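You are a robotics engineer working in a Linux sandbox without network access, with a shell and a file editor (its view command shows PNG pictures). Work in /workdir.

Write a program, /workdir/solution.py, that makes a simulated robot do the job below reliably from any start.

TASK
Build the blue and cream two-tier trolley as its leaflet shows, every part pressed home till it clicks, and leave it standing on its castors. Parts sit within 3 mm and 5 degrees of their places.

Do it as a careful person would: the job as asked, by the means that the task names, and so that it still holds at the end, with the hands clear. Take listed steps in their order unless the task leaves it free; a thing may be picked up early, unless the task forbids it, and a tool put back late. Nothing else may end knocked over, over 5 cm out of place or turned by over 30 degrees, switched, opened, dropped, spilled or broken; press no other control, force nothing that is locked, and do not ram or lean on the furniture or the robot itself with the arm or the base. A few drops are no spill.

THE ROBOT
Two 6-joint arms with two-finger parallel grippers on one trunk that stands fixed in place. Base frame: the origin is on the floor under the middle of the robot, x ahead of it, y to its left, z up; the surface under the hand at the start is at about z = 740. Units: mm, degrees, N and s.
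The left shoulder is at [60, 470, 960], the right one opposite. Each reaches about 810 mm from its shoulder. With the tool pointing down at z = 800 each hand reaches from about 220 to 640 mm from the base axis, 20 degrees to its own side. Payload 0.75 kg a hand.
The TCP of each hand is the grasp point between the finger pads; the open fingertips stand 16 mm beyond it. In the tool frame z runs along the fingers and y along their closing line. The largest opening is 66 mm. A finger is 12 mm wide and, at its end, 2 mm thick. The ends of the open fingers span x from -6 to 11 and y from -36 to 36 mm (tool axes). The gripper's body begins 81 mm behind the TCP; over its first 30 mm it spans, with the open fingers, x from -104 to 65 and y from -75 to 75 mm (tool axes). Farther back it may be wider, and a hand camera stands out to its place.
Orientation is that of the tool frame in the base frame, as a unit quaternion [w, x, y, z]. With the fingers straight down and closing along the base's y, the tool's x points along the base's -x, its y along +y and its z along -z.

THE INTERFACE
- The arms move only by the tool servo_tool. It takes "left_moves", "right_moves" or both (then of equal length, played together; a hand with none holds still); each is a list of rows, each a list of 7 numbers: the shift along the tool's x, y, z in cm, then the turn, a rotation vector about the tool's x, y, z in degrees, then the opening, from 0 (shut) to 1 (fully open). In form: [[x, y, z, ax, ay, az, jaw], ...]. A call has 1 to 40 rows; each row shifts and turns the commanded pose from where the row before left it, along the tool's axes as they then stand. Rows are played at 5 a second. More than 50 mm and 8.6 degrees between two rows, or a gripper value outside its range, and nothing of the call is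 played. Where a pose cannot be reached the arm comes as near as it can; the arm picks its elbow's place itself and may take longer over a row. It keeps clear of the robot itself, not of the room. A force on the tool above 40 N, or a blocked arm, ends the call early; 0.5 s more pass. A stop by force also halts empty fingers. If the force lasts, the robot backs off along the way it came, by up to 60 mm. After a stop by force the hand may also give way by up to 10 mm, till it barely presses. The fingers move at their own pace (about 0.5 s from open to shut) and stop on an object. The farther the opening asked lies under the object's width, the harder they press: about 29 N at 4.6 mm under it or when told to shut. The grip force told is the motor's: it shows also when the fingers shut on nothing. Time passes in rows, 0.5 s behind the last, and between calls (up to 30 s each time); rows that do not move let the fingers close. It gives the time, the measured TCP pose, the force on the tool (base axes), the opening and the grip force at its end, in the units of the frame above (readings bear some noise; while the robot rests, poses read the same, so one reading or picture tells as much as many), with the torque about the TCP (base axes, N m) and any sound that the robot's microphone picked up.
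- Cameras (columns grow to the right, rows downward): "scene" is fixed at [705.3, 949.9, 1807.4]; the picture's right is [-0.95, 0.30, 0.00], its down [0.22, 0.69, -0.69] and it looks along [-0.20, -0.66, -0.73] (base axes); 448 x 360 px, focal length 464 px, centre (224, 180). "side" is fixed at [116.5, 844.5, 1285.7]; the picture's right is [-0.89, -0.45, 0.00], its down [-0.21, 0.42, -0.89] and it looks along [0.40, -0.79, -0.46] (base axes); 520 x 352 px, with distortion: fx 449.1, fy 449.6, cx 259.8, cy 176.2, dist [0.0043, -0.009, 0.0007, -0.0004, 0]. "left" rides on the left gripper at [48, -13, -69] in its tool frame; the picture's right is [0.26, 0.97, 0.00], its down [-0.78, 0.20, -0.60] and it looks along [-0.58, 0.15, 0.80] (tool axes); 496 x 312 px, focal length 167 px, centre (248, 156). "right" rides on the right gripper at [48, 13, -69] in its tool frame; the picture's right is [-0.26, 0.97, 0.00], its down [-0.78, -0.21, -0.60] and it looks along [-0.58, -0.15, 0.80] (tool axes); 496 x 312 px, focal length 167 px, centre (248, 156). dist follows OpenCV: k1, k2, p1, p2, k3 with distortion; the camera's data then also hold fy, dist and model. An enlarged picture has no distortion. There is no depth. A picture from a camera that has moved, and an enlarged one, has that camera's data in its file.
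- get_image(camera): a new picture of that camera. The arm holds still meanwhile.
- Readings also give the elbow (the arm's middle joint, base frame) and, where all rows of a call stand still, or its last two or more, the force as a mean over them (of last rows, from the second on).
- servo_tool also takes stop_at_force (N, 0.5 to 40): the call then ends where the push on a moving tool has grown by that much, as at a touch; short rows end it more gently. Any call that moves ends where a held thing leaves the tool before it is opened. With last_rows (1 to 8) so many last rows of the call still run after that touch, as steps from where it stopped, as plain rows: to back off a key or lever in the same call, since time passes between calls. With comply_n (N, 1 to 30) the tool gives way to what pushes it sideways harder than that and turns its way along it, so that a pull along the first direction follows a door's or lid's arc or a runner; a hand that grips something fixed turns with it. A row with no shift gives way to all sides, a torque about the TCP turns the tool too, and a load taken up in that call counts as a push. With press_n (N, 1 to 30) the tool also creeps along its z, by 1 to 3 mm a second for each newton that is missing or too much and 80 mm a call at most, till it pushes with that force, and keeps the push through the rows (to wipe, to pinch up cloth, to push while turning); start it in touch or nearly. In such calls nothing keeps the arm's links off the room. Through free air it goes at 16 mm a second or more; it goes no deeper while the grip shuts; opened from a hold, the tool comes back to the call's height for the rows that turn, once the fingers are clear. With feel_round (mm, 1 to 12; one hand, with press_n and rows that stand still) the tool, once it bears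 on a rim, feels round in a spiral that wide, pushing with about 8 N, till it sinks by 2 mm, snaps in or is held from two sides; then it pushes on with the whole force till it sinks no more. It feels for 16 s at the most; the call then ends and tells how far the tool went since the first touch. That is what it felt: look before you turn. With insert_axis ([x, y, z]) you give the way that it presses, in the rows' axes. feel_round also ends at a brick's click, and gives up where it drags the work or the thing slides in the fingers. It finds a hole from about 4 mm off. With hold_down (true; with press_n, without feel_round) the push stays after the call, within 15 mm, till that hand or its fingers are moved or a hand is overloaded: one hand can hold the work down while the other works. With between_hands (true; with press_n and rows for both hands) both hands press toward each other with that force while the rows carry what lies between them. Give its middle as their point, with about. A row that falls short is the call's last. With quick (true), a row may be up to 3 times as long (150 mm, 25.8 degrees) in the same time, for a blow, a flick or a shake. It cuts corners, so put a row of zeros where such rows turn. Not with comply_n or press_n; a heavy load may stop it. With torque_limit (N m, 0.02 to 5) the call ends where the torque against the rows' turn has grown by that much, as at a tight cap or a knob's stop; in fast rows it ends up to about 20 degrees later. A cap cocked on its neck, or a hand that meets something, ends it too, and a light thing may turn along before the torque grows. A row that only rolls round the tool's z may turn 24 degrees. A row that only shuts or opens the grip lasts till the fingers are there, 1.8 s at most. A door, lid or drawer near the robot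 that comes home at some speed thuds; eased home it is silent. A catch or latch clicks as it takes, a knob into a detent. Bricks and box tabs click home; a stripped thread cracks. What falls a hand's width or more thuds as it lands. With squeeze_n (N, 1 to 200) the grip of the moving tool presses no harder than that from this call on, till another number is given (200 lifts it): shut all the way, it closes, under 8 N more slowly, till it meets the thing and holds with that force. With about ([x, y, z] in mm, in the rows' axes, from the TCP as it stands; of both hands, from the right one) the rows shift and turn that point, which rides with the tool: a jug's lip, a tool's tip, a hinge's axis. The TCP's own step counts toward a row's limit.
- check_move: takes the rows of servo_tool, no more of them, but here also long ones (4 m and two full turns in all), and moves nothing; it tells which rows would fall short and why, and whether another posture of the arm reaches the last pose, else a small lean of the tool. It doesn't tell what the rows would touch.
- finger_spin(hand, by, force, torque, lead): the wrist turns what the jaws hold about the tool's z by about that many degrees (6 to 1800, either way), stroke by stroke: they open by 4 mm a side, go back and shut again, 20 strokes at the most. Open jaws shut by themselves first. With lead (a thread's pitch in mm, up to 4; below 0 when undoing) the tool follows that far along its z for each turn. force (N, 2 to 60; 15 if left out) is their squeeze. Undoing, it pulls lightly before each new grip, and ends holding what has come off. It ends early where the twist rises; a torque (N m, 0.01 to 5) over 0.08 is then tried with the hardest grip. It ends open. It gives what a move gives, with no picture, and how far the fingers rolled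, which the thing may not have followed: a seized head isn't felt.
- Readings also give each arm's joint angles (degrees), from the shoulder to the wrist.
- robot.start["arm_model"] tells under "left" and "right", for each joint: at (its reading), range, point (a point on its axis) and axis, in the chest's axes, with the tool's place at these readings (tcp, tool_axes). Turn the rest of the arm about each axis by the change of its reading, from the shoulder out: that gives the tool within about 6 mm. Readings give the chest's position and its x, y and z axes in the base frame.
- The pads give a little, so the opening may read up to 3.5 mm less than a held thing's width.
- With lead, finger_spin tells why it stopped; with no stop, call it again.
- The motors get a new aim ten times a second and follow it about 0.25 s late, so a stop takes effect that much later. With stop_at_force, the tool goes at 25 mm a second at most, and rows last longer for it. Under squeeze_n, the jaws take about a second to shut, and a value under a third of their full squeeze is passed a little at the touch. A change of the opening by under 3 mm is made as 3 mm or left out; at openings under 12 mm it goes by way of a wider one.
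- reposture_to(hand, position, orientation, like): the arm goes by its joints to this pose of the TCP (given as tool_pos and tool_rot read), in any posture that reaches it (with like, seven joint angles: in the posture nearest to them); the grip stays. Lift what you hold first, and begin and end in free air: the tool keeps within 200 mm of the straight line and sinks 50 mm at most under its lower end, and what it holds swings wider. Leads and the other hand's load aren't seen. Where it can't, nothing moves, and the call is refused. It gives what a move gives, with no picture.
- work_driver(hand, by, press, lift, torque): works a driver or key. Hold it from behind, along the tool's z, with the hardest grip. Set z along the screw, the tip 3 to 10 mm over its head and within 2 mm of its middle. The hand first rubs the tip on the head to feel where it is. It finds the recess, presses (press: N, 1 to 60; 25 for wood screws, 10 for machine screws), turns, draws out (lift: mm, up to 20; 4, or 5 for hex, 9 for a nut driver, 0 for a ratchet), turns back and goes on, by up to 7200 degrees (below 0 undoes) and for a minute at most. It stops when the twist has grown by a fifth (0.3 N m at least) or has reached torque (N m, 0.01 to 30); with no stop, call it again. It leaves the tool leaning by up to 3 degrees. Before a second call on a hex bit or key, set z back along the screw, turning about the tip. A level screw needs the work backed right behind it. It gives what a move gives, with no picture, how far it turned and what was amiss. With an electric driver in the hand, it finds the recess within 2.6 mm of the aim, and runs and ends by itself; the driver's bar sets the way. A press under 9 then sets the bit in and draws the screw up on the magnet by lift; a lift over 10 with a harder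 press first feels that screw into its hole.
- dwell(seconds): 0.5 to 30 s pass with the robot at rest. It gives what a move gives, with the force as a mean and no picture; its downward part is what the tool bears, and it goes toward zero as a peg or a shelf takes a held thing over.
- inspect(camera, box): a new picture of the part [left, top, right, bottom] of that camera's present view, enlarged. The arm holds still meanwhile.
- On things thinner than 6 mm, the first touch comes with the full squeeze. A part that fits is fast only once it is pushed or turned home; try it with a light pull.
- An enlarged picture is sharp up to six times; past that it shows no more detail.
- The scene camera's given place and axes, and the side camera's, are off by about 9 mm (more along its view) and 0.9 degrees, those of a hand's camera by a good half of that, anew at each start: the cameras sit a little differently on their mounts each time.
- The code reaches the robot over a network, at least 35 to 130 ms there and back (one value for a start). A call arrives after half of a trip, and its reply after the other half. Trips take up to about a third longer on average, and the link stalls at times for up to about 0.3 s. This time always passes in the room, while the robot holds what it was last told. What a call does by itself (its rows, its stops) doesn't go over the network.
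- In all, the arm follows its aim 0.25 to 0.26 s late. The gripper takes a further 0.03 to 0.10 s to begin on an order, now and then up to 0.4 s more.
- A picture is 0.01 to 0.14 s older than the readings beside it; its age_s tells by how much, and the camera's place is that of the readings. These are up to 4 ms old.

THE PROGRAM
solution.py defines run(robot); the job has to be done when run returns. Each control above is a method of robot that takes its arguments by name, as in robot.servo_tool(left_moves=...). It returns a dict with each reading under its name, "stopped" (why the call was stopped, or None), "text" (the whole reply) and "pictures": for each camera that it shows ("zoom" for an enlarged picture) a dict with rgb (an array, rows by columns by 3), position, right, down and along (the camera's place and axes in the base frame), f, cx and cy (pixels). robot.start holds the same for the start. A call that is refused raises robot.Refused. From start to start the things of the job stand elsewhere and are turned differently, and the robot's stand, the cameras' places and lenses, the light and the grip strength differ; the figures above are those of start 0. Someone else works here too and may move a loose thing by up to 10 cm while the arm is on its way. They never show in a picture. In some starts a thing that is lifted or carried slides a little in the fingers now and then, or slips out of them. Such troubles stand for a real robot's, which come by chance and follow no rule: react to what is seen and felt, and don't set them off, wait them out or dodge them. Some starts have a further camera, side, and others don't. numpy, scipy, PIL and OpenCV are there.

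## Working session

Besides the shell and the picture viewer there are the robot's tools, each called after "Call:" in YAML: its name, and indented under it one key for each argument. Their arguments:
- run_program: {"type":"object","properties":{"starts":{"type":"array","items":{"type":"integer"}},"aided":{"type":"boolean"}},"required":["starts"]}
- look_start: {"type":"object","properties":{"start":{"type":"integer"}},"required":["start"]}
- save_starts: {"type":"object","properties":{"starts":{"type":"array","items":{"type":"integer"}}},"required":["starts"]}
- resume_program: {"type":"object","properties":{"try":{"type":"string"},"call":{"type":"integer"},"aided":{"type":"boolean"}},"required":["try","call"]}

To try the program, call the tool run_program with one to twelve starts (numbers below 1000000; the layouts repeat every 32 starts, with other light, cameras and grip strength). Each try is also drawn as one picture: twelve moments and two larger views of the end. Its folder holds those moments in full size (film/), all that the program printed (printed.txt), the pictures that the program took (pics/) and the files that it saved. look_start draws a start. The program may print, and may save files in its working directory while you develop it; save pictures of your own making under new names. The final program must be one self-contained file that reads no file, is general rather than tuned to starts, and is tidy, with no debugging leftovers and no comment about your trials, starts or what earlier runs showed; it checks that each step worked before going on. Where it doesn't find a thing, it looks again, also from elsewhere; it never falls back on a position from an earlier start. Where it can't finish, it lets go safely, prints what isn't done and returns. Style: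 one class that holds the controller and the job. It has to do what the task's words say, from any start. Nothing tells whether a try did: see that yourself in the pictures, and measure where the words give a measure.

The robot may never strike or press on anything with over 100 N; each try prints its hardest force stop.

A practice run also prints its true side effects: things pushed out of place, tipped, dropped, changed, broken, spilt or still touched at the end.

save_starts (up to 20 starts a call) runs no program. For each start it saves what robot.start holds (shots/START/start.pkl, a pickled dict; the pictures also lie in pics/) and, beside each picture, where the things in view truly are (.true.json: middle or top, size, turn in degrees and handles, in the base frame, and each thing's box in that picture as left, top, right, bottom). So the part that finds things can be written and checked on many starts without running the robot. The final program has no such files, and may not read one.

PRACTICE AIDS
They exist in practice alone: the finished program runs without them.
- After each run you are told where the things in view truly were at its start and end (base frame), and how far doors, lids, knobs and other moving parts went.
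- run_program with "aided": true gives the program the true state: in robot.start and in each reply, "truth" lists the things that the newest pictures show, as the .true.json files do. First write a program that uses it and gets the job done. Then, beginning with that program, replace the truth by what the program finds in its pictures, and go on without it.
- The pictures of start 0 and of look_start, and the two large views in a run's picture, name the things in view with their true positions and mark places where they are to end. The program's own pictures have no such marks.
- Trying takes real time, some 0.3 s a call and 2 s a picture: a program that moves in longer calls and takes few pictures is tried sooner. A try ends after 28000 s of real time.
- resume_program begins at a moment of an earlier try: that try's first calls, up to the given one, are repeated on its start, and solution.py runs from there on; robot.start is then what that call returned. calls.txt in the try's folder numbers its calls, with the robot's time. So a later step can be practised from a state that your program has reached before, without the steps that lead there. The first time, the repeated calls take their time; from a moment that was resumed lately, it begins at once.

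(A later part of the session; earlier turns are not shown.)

```bash
cd /workdir && sed -n 600,900p src/70_handle.py; cat src/90_run.py
```

```text
    def astray(self, site):
        """How far the trolley's corners are, at most, from where they would stand at a site."""
        return norm(place(self.trays["blue"], SOCKETS) - place(site, SOCKETS)).max()

    def roll_to(self, site):
        """Measures the trolley; if it is far from a site, pinches its near wall and rolls it there."""
        name, goal = self.top(), site @ shift(Z * STOREY * self.stacked)
        self.find_trolley()
        if self.astray(site) < 45:
            return
        self.park(*HANDS)
        tray, hand = self.trays[name], self.nearer(self.trays[name][:3, 3] + goal[:3, 3] * Y)
        grips, extra = long_wall_grips()
        extra = extra + self.effort(hand, between(tray, goal, 4) @ grips[:, None])
        way = self.plan(hand, approach(tray @ grips, (70, 0)), extra, opening=HOLDS["wall"][0], ignore=[name])
        self.note("roll to", tray[:3, 3], goal[:3, 3], way and way.cost)
        if way:
            self.set_out(way, "wall")
            self.close_in({hand: way.poses[-1]}, "wall")
            self.glide({hand: goal @ inv(tray) @ self.pose(hand)}, 4)
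            self.set_tray(name, goal)
            self.let_go(hand, 70)
            self.recheck(name, hand)

    def choose_lay_by(self):
        """A free place for the trolley that bares much of the table under and round its site, above all what is new.

        It lies a little aslant, so that no castor runs into what has come to rest against another.
        """
        def bared(site):
            return np.clip(box_distance(box(site, TRAY + [40, 40, 100]), under) / 50, 0, 1)

        moves = flat(grid(range(-80, 121, 20), range(-340, 341, 20)).T)
        moves = moves[np.abs(moves[:, 1] + self.site[1, 3]) < 350]
        under = place(self.site, flat(grid(range(-180, 181, 20), range(-120, 121, 20)).T, -CASTOR_HEIGHT))
        outline = np.r_[SOCKETS - Z * CASTOR_HEIGHT, flat(grid(range(-140, 141, 35), (-80, 80)).T, 5)]
        tracks = place(self.site, outline) + moves[:, None, None] * np.linspace(0, 1, 21)[:, None, None]
        gaps = np.minimum(self.clearance(tracks, self.trolley() + self.loose("cap")), self.inland(tracks) - 10)
        moves = moves[(gaps >= np.minimum(gaps[:, :1] - 2, 26)).all((1, 2))]
        new = np.prod([1 - 0.95 * bared(site) for site in [self.site] + self.lay_bys], 0)
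        worth = [bared(site) @ new / new.sum() for site in shift(moves) @ self.site] + np.minimum(np.abs(moves[:, 0]), 60) / 800
        return shift(moves[worth.argmax()]) @ self.site

    def uncover(self):
        """Rolls the trolley aside, and moves away the parts that lay under it or too close to it."""
        self.lay_bys.append(self.choose_lay_by())
        self.roll_to(self.lay_bys[-1])
        self.park(*HANDS)
        views = self.scan(1)
        self.find_blue_things(views)
        self.list_tubes(self.find_tubes(views))
        for name in self.loose("tube"):
            if box_distance(tray_box(self.site), self.parts[name].point) < 80 and (name := self.measure_tube(name)):
                if way := self.best_grasp(name, ["tube"], self.nearer(self.parts[name].point)):
                    self.take(name, way)
                    self.lay_down(way.hand, way.hand, True)
        self.clear_site(share=False)

    # ------------------------------------------------------------ the tubes

    def fit_tube(self, corner):
        """Stands a tube in a socket of the blue tray, with the hand on that side."""
        if corner in self.fitted["tube"]:
            return
        self.roll_to(self.site)
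        name, hand = self.find_tube(), self.nearer(self.socket("tube", corner))
        ends = self.hook_ways(hand, "tube", corner, YAWS)[:, [0, -1]]
        way = self.best_grasp(name, ["tube"], self.nearer(self.parts[name].point), **{hand: ends})
        if not way:
            raise LookupError("a tube can't be reached")
        self.take(name, way)
        if way.hand != hand:
            giver = self.arms[way.hand]
            giver.inside = giver.inside @ END_FOR_END
            giver.inside = giver.inside @ turn(2, heading(giver.inside[1, :3]) - 90)  # rolled as track_tube gives it
            side, along, pitch, flip = grid(range(-60, 61, 30), (45, 55), (10, 20, 30), (0, 180))
            grips = turn(2, heading(giver.inside[2, :3]) + side) @ tube_grips(along, pitch, flip, 10)
            extra = (self.effort(hand, ends @ grips[:, None, None]).min(1) + 30 - pitch + (55 - along) / 2
                     + 6 * np.maximum(10 - hands_gap(way.hand, giver.inside @ grips), 0))
            yaw, tilt, spin = grid(range(0, 360, 45), (0, 45, 90, 135, 180), range(0, 360, 45))
            self.hand_over(way.hand, "tube", grips, extra, about(2, yaw) @ about(1, tilt) @ about(2, spin))
        self.insert(hand, "tube", corner)

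    # ------------------------------------------------------------ the cream tray

    def tray_way(self):
        """Poses of the cream tray on its way onto the tubes; its near side leans down and is hooked on first."""
        along, up, lean, _ = np.r_[[LIGHT_HOOK[0] + [0, 25, 0, 0]], LIGHT_HOOK[:-1], TRAY_LANDING].T
        hinge = Y * SOCKETS[0, 1]
        return (self.trays["blue"] @ shift(hinge + Z * TUBE_TOP) @ turn(0, -lean)
                @ shift(np.outer(up, Z) - np.outer(along, Y) - hinge))

    def fetch_cream_tray(self):
        """Pinches the middle of a long wall and lifts the tray. Returns the hand that has it."""
        self.park(*HANDS)
        self.refind_cream_tray()
        hand = self.nearer(self.trays["cream"][:3, 3])
        grips, extra = long_wall_grips()
        extra = extra + self.effort(hand, self.tray_way()[[0, -1]] @ grips[:, None])
        trays = self.trays["cream"] @ turn(2, np.array([0, 180]))
        way = self.plan(hand, approach(np.concatenate(trays[:, None] @ grips), (70, 0)), np.tile(extra, 2),
                        opening=HOLDS["wall"][0], ignore=["cream", "arm"])
        self.park(OTHER[hand])
        self.set_out(way, "wall")
        self.note("cream grip", way.index, way.cost, way.q[-1])
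        tray = self.trays["cream"] = trays[way.index // len(grips)]
        found = find_pattern(self.picture(hand), tray @ shift(Z * FLOOR))
        self.note("last look tray", found and (len(found.points), found.lead, (inv(tray) @ found.T)[:3, 3]))
        self.expect(found and norm(found.T[:3, 3] - tray[:3, 3]) < 7, "the cream tray has moved")
        self.close_in({hand: way.poses[-1]}, "wall")
        self.arms[hand].inside = inv(self.pose(hand)) @ tray
        del self.solids["cream"]
        self.glide({hand: shift(Z * 90) @ self.pose(hand)})
        self.keep_load(hand)
        return hand

    def put_back(self, hand):
        """Sets the cream tray down where it lay."""
        poses = shift(np.outer([90, 1], Z)) @ self.trays["cream"] @ inv(self.arms[hand].inside)
        way = self.plan(hand, poses[None], load=NO_LOAD, ignore=["cream"])
        self.expect(way, "the cream tray can't be put back")
        self.carry(hand, way.q[0])
        self.glide({hand: poses[1]}, 5)
        self.let_go(hand, 70)
        self.set_tray("cream", self.trays["cream"])

    def watch_tray(self, hand):
        """Has the other hand measure how the tray hangs in the fingers; returns its pose."""
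        arm = self.arms[hand]
        T = next(self.sight_tray("cream", self.pose(hand) @ arm.inside, OTHER[hand]), None)
        self.park(OTHER[hand])
        self.expect(T is not None, "the tray isn't where it was in the fingers")
        self.note("in hand", (inv(self.pose(hand) @ arm.inside) @ T)[:3, 3], rotvec((inv(self.pose(hand) @ arm.inside) @ T)[:3, :3]))
        arm.inside = inv(self.pose(hand)) @ T
        self.keep_load(hand)
        return T

    def lands(self, hand):
        """Whether all the held tray's sockets are on the tubes; if only just, it is first lowered farther."""
        for again in (False, True):
            tray = self.watch_tray(hand)
            depths = TUBE_TOP - place(inv(self.trays["blue"]) @ tray, SOCKETS)[:, 2]
            self.note("depths", depths)
            if again or depths.min() > 4 or depths.max() < 2.5:
                return depths.min() > 4
            self.glide({hand: level(tray, self.site[2, 3] + TUBE_TOP - 12) @ inv(self.arms[hand].inside)}, 3)

    def mount_cream_tray(self):
        """Hooks the cream tray onto the near tubes, lowers it onto the far ones and lets go."""
        if self.stacked:
            return
        self.roll_to(self.site)
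        hand = self.fetch_cream_tray()
        arm, waiting = self.arms[hand], self.joints(hand)
        for aside in (0, 0, 2, -2, 3.5):
            self.recheck("blue", OTHER[hand])
            way = self.plan(hand, self.tray_way()[None, [0, 1, 8, -1]] @ inv(arm.inside), load=NO_LOAD)
            self.expect(way, "the tubes' tops can't be reached")
            self.note("mount", way.cost, way.q[-1])
            self.carry(hand, way.q[0])
            self.watch_tray(hand)
            poses, hinge = shift(-X * aside) @ self.tray_way() @ inv(arm.inside), place(arm.inside, Y * SOCKETS[0, 1])
            self.expect(self.settle(hand, poses[1], hinge, 0.6, 4), "the tray met something")
            self.follow({hand: poses[2:]})
            if self.lands(hand):
                self.stacked = True
                self.set_tray("cream", level(self.pose(hand) @ arm.inside, self.site[2, 3] + STOREY))
                return self.let_go(hand)
            self.glide({hand: shift(Z * 30) @ self.pose(hand)}, 3)
            self.glide({hand: shift(Z * 30) @ self.pose(hand)})
            self.carry(hand, waiting)
        raise RuntimeError("the cream tray didn't go onto the tubes")

    def all_clicked(self):
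        return self.snaps >= sum(map(len, self.fitted.values())) + self.stacked

    def press_cream_tray(self):
        """Presses on the tray's floor with both hands until it clicks."""
        if not self.all_clicked():
            self.find_trolley()
            points = {hand: place(self.trays["cream"], [90 * SIDE[hand], 0, FLOOR + 2]) for hand in HANDS}
            self.press(points, PUSHES["tray"])
        self.expect(self.all_clicked(), "a joint hasn't clicked")

    # ------------------------------------------------------------ the caps

    def capped(self, corner):
        """Whether a cap is to be seen in a corner of the cream tray."""
        T = shift(self.socket("cap", corner) - Z * SEAT["cap"])
        hand = self.nearer(T[:3, 3])
        self.park(OTHER[hand])
        views = self.look_round(2, hand, place(T, MIDDLE["cap"]), 180, 70, ignore=self.trolley())
        for view in views:
            view.evidence, view.covered = blueness(view.rgb), self.covered(view)
        self.note("capped", corner, len(views), agreement(views, T, "cap"))
        return agreement(views, T, "cap") > 0

    def place_cap(self, corner):
        """Takes a cap by its head and puts it into the top of a corner."""
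        self.roll_to(self.site)
        owner = self.nearer(self.socket("cap", corner))
        for _ in range(6):
            name = self.find("cap", owner)
            for hand in (owner, OTHER[owner]):
                ways = self.hook_ways(hand, "cap", corner, YAWS)
                way = self.plan_grasp(hand, name, "cap", ways[:, [0, -1]])
                if way and way.cost < 200 + 50 * len(self.relays) and self.plan_insertion(hand, "cap", ways, way.inside):
                    self.take(name, way)
                    return self.insert(hand, "cap", corner)
            self.shift_part(name, owner, True)
        raise LookupError("no cap could be taken by its head")

    def fit_cap(self, corner):
        """Puts a cap in; if a click is then still missing, presses on its head."""
        if corner not in self.fitted["cap"]:
            self.place_cap(corner)
        if not self.all_clicked():
            self.roll_to(self.site)
            mouth = self.socket("cap", corner)
            self.press({self.nearer(mouth): mouth + Z * 15}, PUSHES["head"])

    def finish(self):
        """Presses the joints again if one hasn't clicked or was heard to come loose, and sees that the trolley stands."""
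        for corner in range(4):
            self.fit_cap(corner)
        self.press_cream_tray()
        self.find_trolley()

    # ------------------------------------------------------------ the job

    def free_hands(self):
        """Puts down whatever the hands hold and parks them."""
        escapes = {}
        for hand, arm in self.arms.items():
            if arm.escape is not None and self.holds(hand):
                escapes[hand], arm.escape = arm.escape, None
            elif arm.inside is None or not self.laden(hand):
                self.let_go(hand, 60 if arm.hold or self.room(hand, self.joints(hand)[None])[0] < 15 else 0)
        if escapes:
            first = max(norm(path[:, :3, 3] - self.pose(hand)[:3, 3]).argmin() for hand, path in escapes.items())
            self.follow({hand: path[first:] for hand, path in escapes.items()})
            self.let_go(list(escapes), 60)
        for hand, arm in self.arms.items():
            if arm.hold:
                self.glide({hand: shift(Z * 40) @ self.pose(hand)})
                self.park(OTHER[hand])
                if arm.hold == "tube":
                    self.watch(hand)
                if arm.hold == "wall":
                    self.put_back(hand)
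                else:
                    self.lay_down(hand, hand)
        self.park(*HANDS)

    def recover(self):
        """After trouble: frees the hands, and looks where the trolley and the loose parts now are."""
        self.free_hands()
        if self.site is not None:
            self.take_stock()
            self.search_trays()
        if self.stacked:
            self.fitted["cap"] = set(filter(self.capped, range(4)))
            self.set_tray("cream", self.trays["cream"])

    def persist(self, step, *arguments):
        """Does a step of the job; after trouble it recovers and tries again. False if all tries fail."""
        lacking = False
        for self.retries in range(7):
            try:
                if self.retries:
                    self.recover()
                if lacking and len(self.fitted["cap"]) < 4 and self.site is not None and self.trays["blue"][2, 2] > 0:
                    self.uncover()
                step(*arguments)
                return True
            except Exception as trouble:
                print(f"Trouble: {trouble}.")
                lacking = isinstance(trouble, LookupError)  # a part is missing or out of reach
                self.note("TROUBLE", trouble)
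        return False

    def build(self):
        """Does the leaflet's steps in their order, and prints those that could not be done."""
        steps = [("finding the parts", self.survey),
                 ("castor 1", self.fit_castor, 1), ("castor 2", self.fit_castor, 3), ("making room", self.make_room),
                 ("castor 3", self.fit_castor, 0), ("castor 4", self.fit_castor, 2), ("turning over", self.turn_over),
                 *((f"tube {i + 1}", self.fit_tube, corner) for i, corner in enumerate((3, 2, 1, 0))),
                 ("the cream tray", self.mount_cream_tray), ("pressing it home", self.press_cream_tray),
                 *((f"cap {i + 1}", self.fit_cap, corner) for i, corner in enumerate((3, 1, 2, 0))),
                 ("the last check", self.finish)]
        while steps and self.persist(*steps[0][1:]):
            self.mark(steps[0][0])
            steps.pop(0)
        self.persist(self.free_hands)
        print(f"Not done: {', '.join(step[0] for step in steps)}." if steps else "The trolley is built.")

def run(robot):
    TrolleyBuilder(robot).build()
```

```bash
cd /workdir && cat src/50_control.py
```

```text
class TrolleyBuilder:
    """The controller of both arms and the job."""

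    def __init__(self, robot):
        self.robot, self.reading = robot, robot.start
        self.arms = {hand: Record(
            shoulder=np.add(robot.start["arm_model"][hand]["point"][1], robot.start["chest position"]),
            offsets=np.zeros(6), base=np.eye(4), eye=camera_mount(hand), command=None, sense=np.ones(6),
            opening=OPENING, hold=None, inside=None, escape=None, load=NO_LOAD,
            gain=np.ones(3, np.float32)) for hand in HANDS}
        self.focal = robot.start["pictures"]["left"]["f"]
        self.solids, self.trays, self.parts = {"platform": box(np.eye(4), PLATFORM)}, {}, {}
        self.fitted = {kind: set() for kind in SHAPES}
        for hand, arm in self.arms.items():
            arm.base = shift(arm.shoulder)
            self.solids[hand] = box(shift(arm.shoulder - 100 * Z), [200, 200, 260])
        self.snaps, self.stacked, self.site = 0, False, None
        self.front, self.left, self.spots = None, None, None  # the table's edges, and places well within them
        self.relays, self.awkward = [], []  # where parts were laid down, and where they could not be reached
        self.misses = []  # where a hold failed, and which
        self.lay_bys = []  # where the trolley has been rolled to look under it
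        self.random, self.retries = np.random.default_rng(0), 0

    @staticmethod
    def expect(condition, trouble):
        if not condition:
            raise RuntimeError(trouble)

    # ------------------------------------------------------------ readings and kinematics

    def call(self, control, **arguments):
        self.reading = getattr(self.robot, control)(**arguments)
        for line in self.reading["text"].splitlines():
            if line.startswith("heard"):
                self.snaps += line.count("snap") + line.count("click") - line.count("pop")
        return not self.reading["stopped"]

    def joints(self, hand):
        """The joint readings, sharpened by the finer reading of the tool's place."""
        q = np.delete(self.reading[hand + "_joint angles"], 2) * JOINT_SIGN[hand]
        miss = self.reading[hand + "_tool_pos"] - self.arms[hand].shoulder - chain(q)[2][:3, 3]
        return q + np.linalg.pinv(jacobian(q, np.zeros(3)), 1e-2) @ miss

    def forward(self, hand, q):
        arm = self.arms[hand]
        return arm.base @ chain(q + arm.offsets)[2]

    def pose(self, hand):
        return self.forward(hand, self.joints(hand))

    def width(self, hand):
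        return self.reading[hand + "_grip_width"]

    def inverse(self, hand, T, near=None):
        """Joint angles for tool poses, with the wrist nearest to a posture; nan where there are none."""
        arm = self.arms[hand]
        near = self.joints(hand) if near is None else near
        both = np.array([unchain(inv(arm.base) @ T, flip) - arm.offsets for flip in (1, -1)])
        both[~allowed(both)] = np.nan
        way = np.nan_to_num(np.abs(both - near).sum(-1), nan=np.inf)
        return np.where((way[0] <= way[1])[..., None], both[0], both[1])

    # ------------------------------------------------------------ room

    def body(self, hand, q, opening=None, load=None):
        """Centres and radii of the spheres that cover the forearm, the hand and its load."""
        arm = self.arms[hand]
        spheres = np.r_[hand_spheres(hand, self.width(hand) if opening is None else opening),
                        arm.load if load is None else load]
        elbow, wrist, T = chain(q + arm.offsets)
        along = np.linspace(0, 1, 7)[:, None]
        forearm = place(arm.base, wrist[..., None, :] * (1 - along) + elbow[..., None, :] * along)
        return (np.concatenate([place(arm.base @ T, spheres[:, :3]), forearm], -2),
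                np.r_[spheres[:, 3], np.full(7, 45)])

    def room(self, hand, q, opening=None, load=None, ignore=(), more=None):
        """The gap that each posture leaves to the table, the things on it, the other arm and more solids."""
        gap = np.full(len(q), -np.inf)
        valid = ~np.isnan(q).any(-1)
        if not valid.any():
            return gap
        centres, radii = self.body(hand, q[valid], opening, load)
        least = np.full(centres.shape[:2], 100.0) if "table" in ignore else centres[..., 2] - TABLE + 3
        low, high = centres.min(0), centres.max(0)
        for name, solid in {**self.solids, **(more or {})}.items():
            close = box_distance(solid, (low + high) / 2) - norm(high - low) / 2 - radii < 30
            if name not in ignore and close.any():
                least[:, close] = np.minimum(least[:, close], box_distance(solid, centres[:, close]))
        if "arm" not in ignore:
            others, sizes = self.body(OTHER[hand], self.joints(OTHER[hand]))
            apart, index = cKDTree(others).query(centres[:, ::3], distance_upper_bound=150)
            least[:, ::3] = np.minimum(least[:, ::3], apart - np.r_[sizes, 0][index] - 25)
        gap[valid] = np.minimum((least - radii).min(-1), 30)
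        return gap

    def way_room(self, hand, a, b, margin):
        """Whether the straight way between two postures is free; its ends may be tighter."""
        steps = int(np.abs((b - a) * [3, 3, 2, 1, 1, 0.7]).max() / 4) + 3
        gap = self.room(hand, np.linspace(a, b, steps))
        ramp = np.arange(steps) * 2.0
        return (gap >= np.minimum(margin, np.minimum(gap[0] + ramp, gap[-1] + ramp[::-1]) - 2)).all()

    def detours(self, hand, q, margin):
        """Postures in free air that the arm can go to straight from q."""
        T = self.forward(hand, q)
        x, y, z, back = grid((0, -50), (0, 70 * SIDE[hand]), (0, 50, 140), (0, 90))[:, 1:]
        moves = frame(p=np.c_[x, y, z]) @ T @ shift(-np.outer(back, Z))
        if margin < 10:
            shifts, turns = self.random.normal(size=(2, 30, 3))
            moves = np.r_[moves, shift(35 * shifts) @ T @ frame(rot(10 * turns))]
        options = np.r_[self.inverse(hand, moves, q), [self.home(hand)],
                        q + self.random.normal(size=(20, 6)) * [15, 15, 15, 20, 25, 20] - [0, 20, 0, 0, 0, 0]]
        options = options[allowed(options) & (np.abs(options[:, 4]) > 10) & (self.room(hand, options) > margin / 2)]
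        return [via for via in options if self.way_room(hand, q, via, margin)]

    def route(self, hand, start, goal):
        """Postures that lead to the goal through free air, or None. It grows ways from both ends until two meet."""
        outward, inward, tried = [[start]], [[goal]], set()
        for margin in np.repeat([12, 6, 2, -2], 4):
            lengths = [np.array([norm(np.diff(way, axis=0)).sum() for way in ways]) for ways in (outward, inward)]
            gaps = norm(np.array([way[-1] for way in outward])[:, None] - [way[-1] for way in inward])
            order = zip(*np.unravel_index(np.argsort(np.add.outer(*lengths) + 1.2 * gaps, axis=None), gaps.shape))
            for a, b in [pair for pair in order if (*pair, margin) not in tried][:80]:
                tried.add((a, b, margin))
                if self.way_room(hand, outward[a][-1], inward[b][-1], margin):
                    return outward[a][1:] + inward[b][::-1]
            for ways in (outward, inward):
                way = ways[self.random.integers(len(ways))]
                ways += [way + [via] for via in self.detours(hand, way[-1], margin)]
        return None

    def effort(self, hand, ways):
        """The strain of following each way, a row of tool poses, with the better bend of the wrist."""
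        arm = self.arms[hand]
        return np.min([strain(unchain(inv(arm.base) @ ways, flip) - arm.offsets).max(-1) for flip in (1, -1)], 0)

    def plan(self, hand, ways, cost=0, margin=0, **room):
        """The best of several ways, each a row of tool poses, that the arm can follow; or None.

        The more often a step has failed, the more chance has a say.
        """
        arm = self.arms[hand]
        q = np.concatenate([unchain(inv(arm.base) @ ways, flip) - arm.offsets for flip in (1, -1)])
        cost = (np.tile(cost + 7 * self.retries * self.random.random(len(ways)), 2) + strain(q).max(1)
                + 0.02 * np.abs(q[:, 0] - self.joints(hand)).sum(1))
        cost[np.isnan(cost) | (np.abs(q - np.roll(q, 1, 1))[:, 1:] > 50).any((1, 2))] = np.inf
        order, best = np.argsort(cost)[:np.isfinite(cost).sum()], None
        for some in np.array_split(order, len(order) * q.shape[1] // 150 + 1):
            if len(some) == 0 or (best and cost[some[0]] > best.cost):
                break
            gap = self.room(hand, q[some].reshape(-1, 6), **room).reshape(len(some), -1) - margin
            tight = 20 * np.exp(-np.abs(gap.min(1)) / 3) + 20 * np.exp(-np.abs(gap[:, 0]) / 5)
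            total = np.where(gap.min(1) > 0, cost[some] + tight, np.inf)
            i = some[total.argmin()]
            if total.min() < (best.cost if best else np.inf):
                best = Record(hand=hand, index=i % len(ways), poses=ways[i % len(ways)], q=q[i], cost=total.min())
        return best

    # ------------------------------------------------------------ motion

    @staticmethod
    def home(hand):
        return np.array([-15.0 * SIDE[hand], -25, 105, 0, 85, 0])

    def swing(self, hand, q):
        """Goes straight through joint space, and so learns again what the arm is commanded to."""
        arm = self.arms[hand]
        sense = np.tanh((q - self.joints(hand)) / 0.3)
        command = command_for(q, sense)
        T = chain(command)[2]
        done = self.call("reposture_to", hand=hand, position=(T[:3, 3] + arm.shoulder).tolist(),
                         orientation=np.roll(Rotation.from_matrix(T[:3, :3]).as_quat(), 1).tolist(),
                         like=np.insert(command * JOINT_SIGN[hand], 2, 0).tolist())
        arm.command, arm.sense = command if done else None, sense
        return done

    def travel(self, hand, goal):
        """Takes the hand through free air to a posture. False if there is no way or something stopped it."""
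        pending = self.route(hand, self.joints(hand), goal)
        if not pending:
            legs = [self.route(hand, self.joints(hand), self.home(hand)), self.route(hand, self.home(hand), goal)]
            pending = all(legs) and legs[0] + legs[1]
        for _ in range(40 if pending else 0):
            try:
                if not self.swing(hand, pending[0]):
                    break
                pending.pop(0)
                if not pending:
                    return True
            except self.robot.Refused:
                start = self.joints(hand)
                share = min((0.5, 0.35, 0.65), key=lambda s: abs(start[4] + s * (pending[0] - start)[4]) < 12)
                pending.insert(0, start + share * (pending[0] - start))
        return False

    def park(self, *hands):
        """Takes the hands out of the way; if one is hemmed in, it goes after the other."""
        for hand in hands * 2:
            if np.abs(self.joints(hand) - self.home(hand)).max() > 5:
                self.travel(hand, self.home(hand))
        self.expect(all(np.abs(self.joints(hand) - self.home(hand)).max() < 10 for hand in hands), "an arm is hemmed in")

    def play(self, commands, **options):
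        """Plays equally long lists of joint commands, each from the arm's present one. False if stopped."""
        q = np.array([[self.arms[hand].command, *commands[hand]] for hand in commands])
        needed = np.r_[True, (np.abs(np.diff(q, axis=1))[..., :3] > 0.1).any((0, 2))] | (np.arange(q.shape[1]) % 2 == 0)
        needed[-1] = True
        aims = chain(q[:, needed])[2]
        steps = inv(aims[:, :-1]) @ aims[:, 1:]
        turns = norm(rotvec(steps[..., :3, :3].reshape(-1, 3, 3))).reshape(steps.shape[:2])
        parts = np.maximum(turns / 5, norm(steps[..., :3, 3]) / 25).max(0).astype(int) + 1
        rows = {}
        for hand, moves in zip(commands, steps):
            pieces = [np.r_[[np.eye(4)], between(np.eye(4), move, n)] for move, n in zip(moves, parts)]
            moves = np.concatenate([inv(p[:-1]) @ p[1:] for p in pieces] + [[np.eye(4)] * 2])
            rows[hand] = np.c_[moves[:, :3, 3] / 10, rotvec(moves[:, :3, :3]),
                               np.full(len(moves), self.arms[hand].opening / OPENING)].tolist()
        done = all(self.call("servo_tool", **{h + "_moves": rows[h][first:first + 40] for h in rows}, **options)
                   for first in range(0, parts.sum() + 2, 40))
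        for hand in commands:
            self.arms[hand].command = commands[hand][-1] if done else None
        return done

    def follow(self, paths, forces=None, point=None, **options):
        """Takes one or both hands through equally long lists of poses. False if the call was stopped.

        With forces, a point of the tool exerts one of them at each pose. Wherever a joint turns round,
        a row of its own first takes up the joint's friction. Poses beyond the reach are drawn in.
        """
        commands = {}
        for hand, poses in paths.items():
            arm, q = self.arms[hand], self.joints(hand)
            if arm.command is None:
                self.swing(hand, q)
            last, drift = arm.command, np.clip(arm.command - command_for(q, arm.sense), -1.5, 1.5)
            commands[hand] = []
            for i, T in enumerate(inv(arm.base) @ poses):
                wrist = place(T, -HAND * Z)
                T = shift(unit(wrist) * min(REACH - norm(wrist), 0)) @ T
                goal = min((unchain(T, flip) - arm.offsets for flip in (1, -1)), key=lambda g: np.abs(g - q).sum())
                sense = np.where(np.abs(goal - q) > STILL, np.sign(goal - q), arm.sense)
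                load = 0 if forces is None else torques(goal + arm.offsets, point, forces[i])
                before, after = command_for(goal, arm.sense, load) + drift, command_for(goal, sense, load) + drift
                commands[hand] += [last + after - before, after]
                last, q, arm.sense = after, goal, sense
        return self.play(commands, **options)

    def glide(self, goals, step=10, **options):
        """Moves one or both hands along straight lines, by about step mm a row."""
        ways = [inv(self.pose(hand)) @ T for hand, T in goals.items()]
        n = int(max(max(norm(T[:3, 3]) / step, norm(rotvec(T[:3, :3])) / 4) for T in ways)) + 1
        return self.follow({hand: between(self.pose(hand), T, n) for hand, T in goals.items()}, **options)

    def eased(self, hand, T, point, weights):
        """A pose that brings a point of the tool to its place at T, and spares the stiff joints a reversal.

        The weights tell how many mm a degree about each of the tool's axes is worth.
        """
        q = self.joints(hand)
        moves = inv(self.pose(hand)) @ np.r_[self.forward(hand, q + 0.01 * np.eye(6)), [T]]
        effects = np.c_[place(moves, point) - point, rotvec(moves[:, :3, :3]) * weights]
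        options = []
        for free in product((1, 0), repeat=3):
            J = effects[:6].T / 0.01 * [*free, 1, 1, 1]
            change = np.linalg.solve(J.T @ J + 0.02 * np.eye(6), J.T @ effects[6])
            turned = (change * self.arms[hand].sense < -STILL)[:3]
            options.append((norm(J @ change - effects[6]) ** 2 + turned @ [0.4, 1.2, 1.2], change))
        return self.forward(hand, q + min(options, key=lambda option: option[0])[1])

    def settle(self, hand, T, point=np.zeros(3), tolerance=0.4, weights=0.6):
        """Glides to a pose and corrects what is left over, unless something holds it up. False if it doesn't get there."""
        def miss():
            left = inv(T) @ self.pose(hand)
            return np.hypot(norm(place(left, point) - point), weights / 2 * norm(rotvec(left[:3, :3])))

        arm = self.arms[hand]
        if miss() > 4 and not self.glide({hand: T}, 6, comply_n=30):
            return False
        for limit in [tolerance] * 5 + [2.5] * 3:
            if arm.command is not None and np.abs(arm.command - command_for(self.joints(hand), arm.sense))[:3].max() > 1.1:
                self.note("held up", miss())
                return miss() < 3
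            if not limit < miss() < 15:
                break
            if not self.follow({hand: [self.eased(hand, T, point, weights)]}, comply_n=30):
                return False
        return miss() < 5

    def grip(self, hands, opening, squeeze=200):
        """Opens or shuts the fingers of a hand, or of several, to an opening in mm and with at most that force."""
        hands = [hands] if hands in HANDS else hands
        for hand in hands:
            self.arms[hand].opening = opening
        self.call("servo_tool", **{h + "_moves": [[0] * 6 + [opening / OPENING]] * 2 for h in hands}, squeeze_n=squeeze)

    # ------------------------------------------------------------ looking

    def picture(self, hand, target=None, size=None):
        """A picture from a hand; with a target, enlarged to take in size mm around it."""
        self.call("dwell", seconds=0.5)
        q = self.joints(hand)
        T = self.forward(hand, q) @ self.arms[hand].eye
        if target is None:
            reply = self.robot.get_image(camera=hand)
        else:
            p = place(inv(T), target)
            half = IMAGE_SIZE / 2 * np.clip(size * self.focal / p[2] / IMAGE_SIZE[1], 1 / 6, 1)
            middle = np.clip(IMAGE_SIZE / 2 + self.focal * p[:2] / p[2], half, IMAGE_SIZE - half)
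            reply = self.robot.inspect(camera=hand, box=[int(v) for v in (*middle - half, *middle + half)])
        shot = reply["pictures"][hand if target is None else "zoom"]
        return Record(rgb=shot["rgb"] * self.arms[hand].gain, f=shot["f"], centre=np.array([shot["cx"], shot["cy"]]),
                      T=T, q=q, hand=hand, fingers=[(self.pose(each), self.width(each)) for each in HANDS])

    def covered(self, view, names=()):
        """The pixels that show a finger or one of the named solids."""
        mask = np.zeros(view.rgb.shape[:2], np.uint8)
        for (tool, opening), side, sections in product(view.fingers, (1, -1), zip(FINGER, FINGER[1:])):
            ends = [[x, side * (opening / 2 + y), z] for z, *span, thick in sections for x, y in product(span, (-1, thick))]
            shade(mask, view, place(tool, ends), 27)
        for name in set(names) & set(self.solids):
            shade(mask, view, corners(self.solids[name], 1), 40)
        return mask > 0

    def hidden(self, hand, eyes, target, ignore=()):
        """Whether a solid or the other hand stands between each eye and the target."""
        way = unit(eyes - target)[:, None] * np.arange(10, 150, 5)[:, None] + target
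        centres, radii = self.body(OTHER[hand], self.joints(OTHER[hand]), load=NO_LOAD)
        blocked = (norm(way[:, :, None] - centres) < radii).any((1, 2))
        for name, solid in self.solids.items():
            if name not in ignore:
                blocked |= (box_distance(solid, way) < 4).any(1)
        return blocked

    def viewpoints(self, hand, target, distance, direction=Z, ignore=(), avoid=()):
        """Yields free postures whose camera sees the target from about that direction and distance."""
        arm = self.arms[hand]
        bearing = heading(target - arm.shoulder)
        yaw, tilt, roll, far = grid(range(-90, 91, 30), (-30, -15, 0, 15, 30, 45, 60), (-60, -30, 0, 30, 60),
                                    (1, 1.3, 1.7))
        R = pointing(bearing + yaw, tilt, roll)
        sight = R @ unit([26, -6 * SIDE[hand], 16] - arm.eye[:3, 3])  # past the fingertips
        eyes = target - sight * (distance * far)[:, None]
        q = self.inverse(hand, frame(R, eyes - R @ arm.eye[:3, 3]))
        cost = (np.degrees(np.arccos(np.clip(-sight @ unit(direction), -1, 1))) + 50 * (far - 1)
                + 0.04 * np.abs(q - self.joints(hand)).sum(1) + 0.08 * np.abs(q[:, 3]) + 200 * (np.abs(q[:, 4]) < 15))
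        for view in avoid:
            cost += 90 * np.clip(1 - norm(unit(view.T[:3, 3] - target) + sight) / 0.65, 0, 1)
        order = np.argsort(cost)[:np.isfinite(cost).sum()]
        for some in np.array_split(order, len(order) // 40 + 1):
            good = some[(self.room(hand, q[some]) > 20) & ~self.hidden(hand, eyes[some], target, ignore)]
            yield from q[good[:1]]

    def look(self, hand, target, distance, size=None, **wishes):
        """Goes to a viewpoint and takes a picture there; None if it gets to none."""
        for _, q in zip(range(3), self.viewpoints(hand, np.asarray(target, float), distance, **wishes)):
            if self.travel(hand, q):
                return self.picture(hand, target if size else None, size)
        return None

    def look_round(self, count, hand, target, distance, size=None, **wishes):
        """Up to so many pictures of a target, from different sides."""
        views = []
        for _ in range(count):
            view = self.look(hand, target, distance, size, avoid=views, **wishes)
            views += [view] if view else []
        return views
```

```bash
cd /workdir && grep -n "def trolley" -A6 src/60_survey.py; grep -n "def set_tray" -A22 src/60_survey.py; grep -n "def tray_box" -A10 src/*.py; grep -n "def tray_walls" -A12 src/*.py; grep -n "def hand_spheres" -A22 src/*.py; grep -n "^FINGER\|^PAD\|^PUSHES\|^HOLDS\|^SEAT\|^ENTERED\|^TRAY\|^HOOKS" -A2 src/*.py | head -80; grep -n "def pointing" -A5 src/*.py
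```

```text
101:    def trolley(self):
102-        """The names of the solids that make up the trolley so far."""
103-        return [name for name in self.solids if name.split()[0] in ("blue", "cream")[:1 + self.stacked]]
104-
105-    def top(self):
106-        """The name of the trolley's top tray."""
107-        return "cream" if self.stacked else "blue"
88:    def set_tray(self, name, T):
89-        """Notes where a tray is, and with it all that is fitted to it."""
90-        poses = {name: T}
91-        if self.stacked:
92-            poses = {"blue": T @ shift(-Z * STOREY * (name == "cream")), "cream": T @ shift(Z * STOREY * (name == "blue"))}
93-        self.trays.update(poses)
94-        for name, T in poses.items():
95-            self.solids[name] = tray_box(T)
96-            for (kind, (tray, height, size)), corner in product(FITTED.items(), range(4)):
97-                self.solids.pop(f"{name} {kind} {corner}", None)
98-                if tray == name and corner in self.fitted[kind]:
99-                    self.solids[f"{name} {kind} {corner}"] = box(T @ shift(SOCKETS[corner] + Z * height), size)
100-
101-    def trolley(self):
102-        """The names of the solids that make up the trolley so far."""
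103-        return [name for name in self.solids if name.split()[0] in ("blue", "cream")[:1 + self.stacked]]
104-
105-    def top(self):
106-        """The name of the trolley's top tray."""
107-        return "cream" if self.stacked else "blue"
108-
109-    def ground(self, tray):
110-        """The height of a tray's floor; without a tray, of the table."""
src/20_pattern.py:28:def tray_box(T):
src/20_pattern.py-29-    return box(T @ shift(Z * TRAY[2] / 2), TRAY)
src/20_pattern.py-30-
src/20_pattern.py-31-
src/20_pattern.py-32-def project(view, points):
src/20_pattern.py-33-    p = place(inv(view.T), points)
src/20_pattern.py-34-    return view.centre + view.f * p[..., :2] / np.maximum(p[..., 2:], 1)
src/20_pattern.py-35-
src/20_pattern.py-36-
src/20_pattern.py-37-def onto(view, plane, pixels):
src/20_pattern.py-38-    """Where the pixels' rays meet the plane z = 0 of a frame, in that frame."""
src/30_parts.py:447:def tray_walls(T):
src/30_parts.py-448-    """The four walls of a tray, as solids."""
src/30_parts.py-449-    return {f"wall {i}": box(T @ turn(2, 90 * i) @ shift([WALLS[i % 2], 0, TRAY[2] / 2]), [3, TRAY[1 - i % 2], TRAY[2]])
src/30_parts.py-450-            for i in range(4)}
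src/30_parts.py-451-
src/30_parts.py-452-
src/30_parts.py-453-def wall_grips(x, y, pitch, flip):
src/30_parts.py-454-    """Tool poses, in a tray's axes, that pinch the wall at (x, y) from the open side."""
src/30_parts.py-455-    return frame(about(2, np.where(np.abs(y) < WALLS[1], 90, 0)), np.stack([x, y, 0 * x], -1)) @ fingers(pitch, flip, Z * 12)
src/30_parts.py-456-
src/30_parts.py-457-
src/30_parts.py-458-def long_wall_grips():
src/30_parts.py-459-    """Wall grips at the middle of a tray's long side, and their costs."""
src/10_math.py:226:def hand_spheres(hand, opening):
src/10_math.py-227-    """Spheres (x, y, z, radius) that cover the gripper, with a margin that grows from the tips."""
src/10_math.py-228-    spheres = []
src/10_math.py-229-    for z, side in product((15, 11, 6, 0, -8, -18, -30, -44, -60), (1, -1)):
src/10_math.py-230-        radius = np.interp(z, [-60, -30, 0, 15], [13, 10.5, 3.2, 1.2])
src/10_math.py-231-        low, high = np.interp(z, [-60, -30, 15], [-24, -18, -2.5]), np.interp(z, [-60, -30, 15], [31, 20, 9.5])
src/10_math.py-232-        y = side * (opening / 2 + radius + 0.05 * (16 - z))
src/10_math.py-233-        for x in np.linspace(low + radius, high - radius, 3):
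src/10_math.py-234-            spheres.append([x, y, z, radius + 0.04 * (15 - z)])
src/10_math.py-235-    spheres += [[x, y, -96, 29] for x, y in product((-13, 13), (-54, -27, 0, 27, 54))]
src/10_math.py-236-    spheres += [[50, y - 13 * SIDE[hand], -82, 24] for y in (-10, 10)]
src/10_math.py-237-    spheres += [[-55, 0, -114, 33], [-84, 0, -118, 33], [0, 0, -135, 40], [0, 0, -170, 40]]
src/10_math.py-238-    return np.array(spheres)
src/10_math.py-239-
src/20_pattern.py:11:TRAY = np.array([298.0, 177.0, 34.0])
src/20_pattern.py-12-FLOOR = 2.5  # where the pattern seems to lie when it is seen from the open side
src/20_pattern.py-13-SOCKETS = np.array([[x, y, 0] for x, y in product((140.3, -140.3), (79.6, -79.6))])
--
src/30_parts.py:32:TRAY_BLUE = np.array([0.70, 1, 1.22])
src/30_parts.py:33:FINGER = ((18, -4, 11, 4), (-30, -20, 21, 24), (-50, -26, 33, 31), (-75, -32, 33, 38))  # z, x range, thickness
src/30_parts.py-34-CALIBRATION_VIEWS = (  # yaw, tilt and roll of the left tool, and the camera's distance
src/30_parts.py-35-    (0, 0, 0, 230), (10, 25, -30, 260), (-30, 30, 40, 210), (-45, 45, 0, 300), (-50, 80, 25, 260),
--
src/30_parts.py:324:PAD = np.array([3.5, 0, 16])  # the middle of the fingertips' edge, in the tool's axes
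src/30_parts.py:325:HOLDS = {  # the opening for each hold, and the widths that it may read
src/30_parts.py-326-    "wheel": (36, 17, 38), "disc": (44, 17, 40), "stem": (24, 9, 16), "hood": (50, 27.4, 32.6),
src/30_parts.py-327-    "fitted castor": (50, 19.5, 25), "cap": (27, 14.5, 19.5), "lump": (33, 9, 28), "tube": (26, 5.5, 14),
--
src/30_parts.py:338:SEAT = {"castor": 15, "cap": 9, "tube": 16}
src/30_parts.py:339:ENTERED = {"castor": 6.5, "cap": 4.5, "tube": 4.5}  # the depth that shows a peg to be in its socket
src/30_parts.py-340-FIRM_HOOK = np.array([  # a peg's way into a socket: ahead, up, its lean, and the force
src/30_parts.py-341-    [-4, 9, 16, 0], [-4, 4, 16, 0], [-4, 1, 16, 1], [-4, -0.5, 16, 3], [-1, -1, 16, 4], [2, -1.5, 16, 4],
--
src/30_parts.py:349:TRAY_LANDING = np.array([[1.5, -6.5, 3, 0], [1, -7, 2, 0], [0.5, -7.5, 1, 0], [0, -8, 0, 0], [0, -11, 0, 0]])
src/30_parts.py-350-TUBE_TOP = TRAY[2] - SEAT["tube"] + TUBE_LENGTH  # above the blue tray's underside
src/30_parts.py-351-STOREY = TUBE_TOP - 15
--
src/30_parts.py:354:HOOKS = {"castor": FIRM_HOOK, "tube": LIGHT_HOOK, "cap": CAP_HOOK}
src/30_parts.py:355:PUSHES = {"castor": (9, 16, 22, 27), "tube": (9, 14, 18, 22), "cap": (9, 13), "head": (9, 13, 17), "tray": (9, 14, 18, 22)}
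src/30_parts.py-356-YAWS = np.arange(0, 360, 15)
src/30_parts.py-357-
src/10_math.py:221:def pointing(yaw, tilt, roll=0):
src/10_math.py-222-    """Tool axes: fingers down, then tilted toward the heading yaw, then rolled about themselves."""
src/10_math.py-223-    return about(2, yaw) @ about(1, -np.asarray(tilt)) @ np.diag([-1.0, 1, -1]) @ about(2, roll)
src/10_math.py-224-
src/10_math.py-225-
src/10_math.py-226-def hand_spheres(hand, opening):
```

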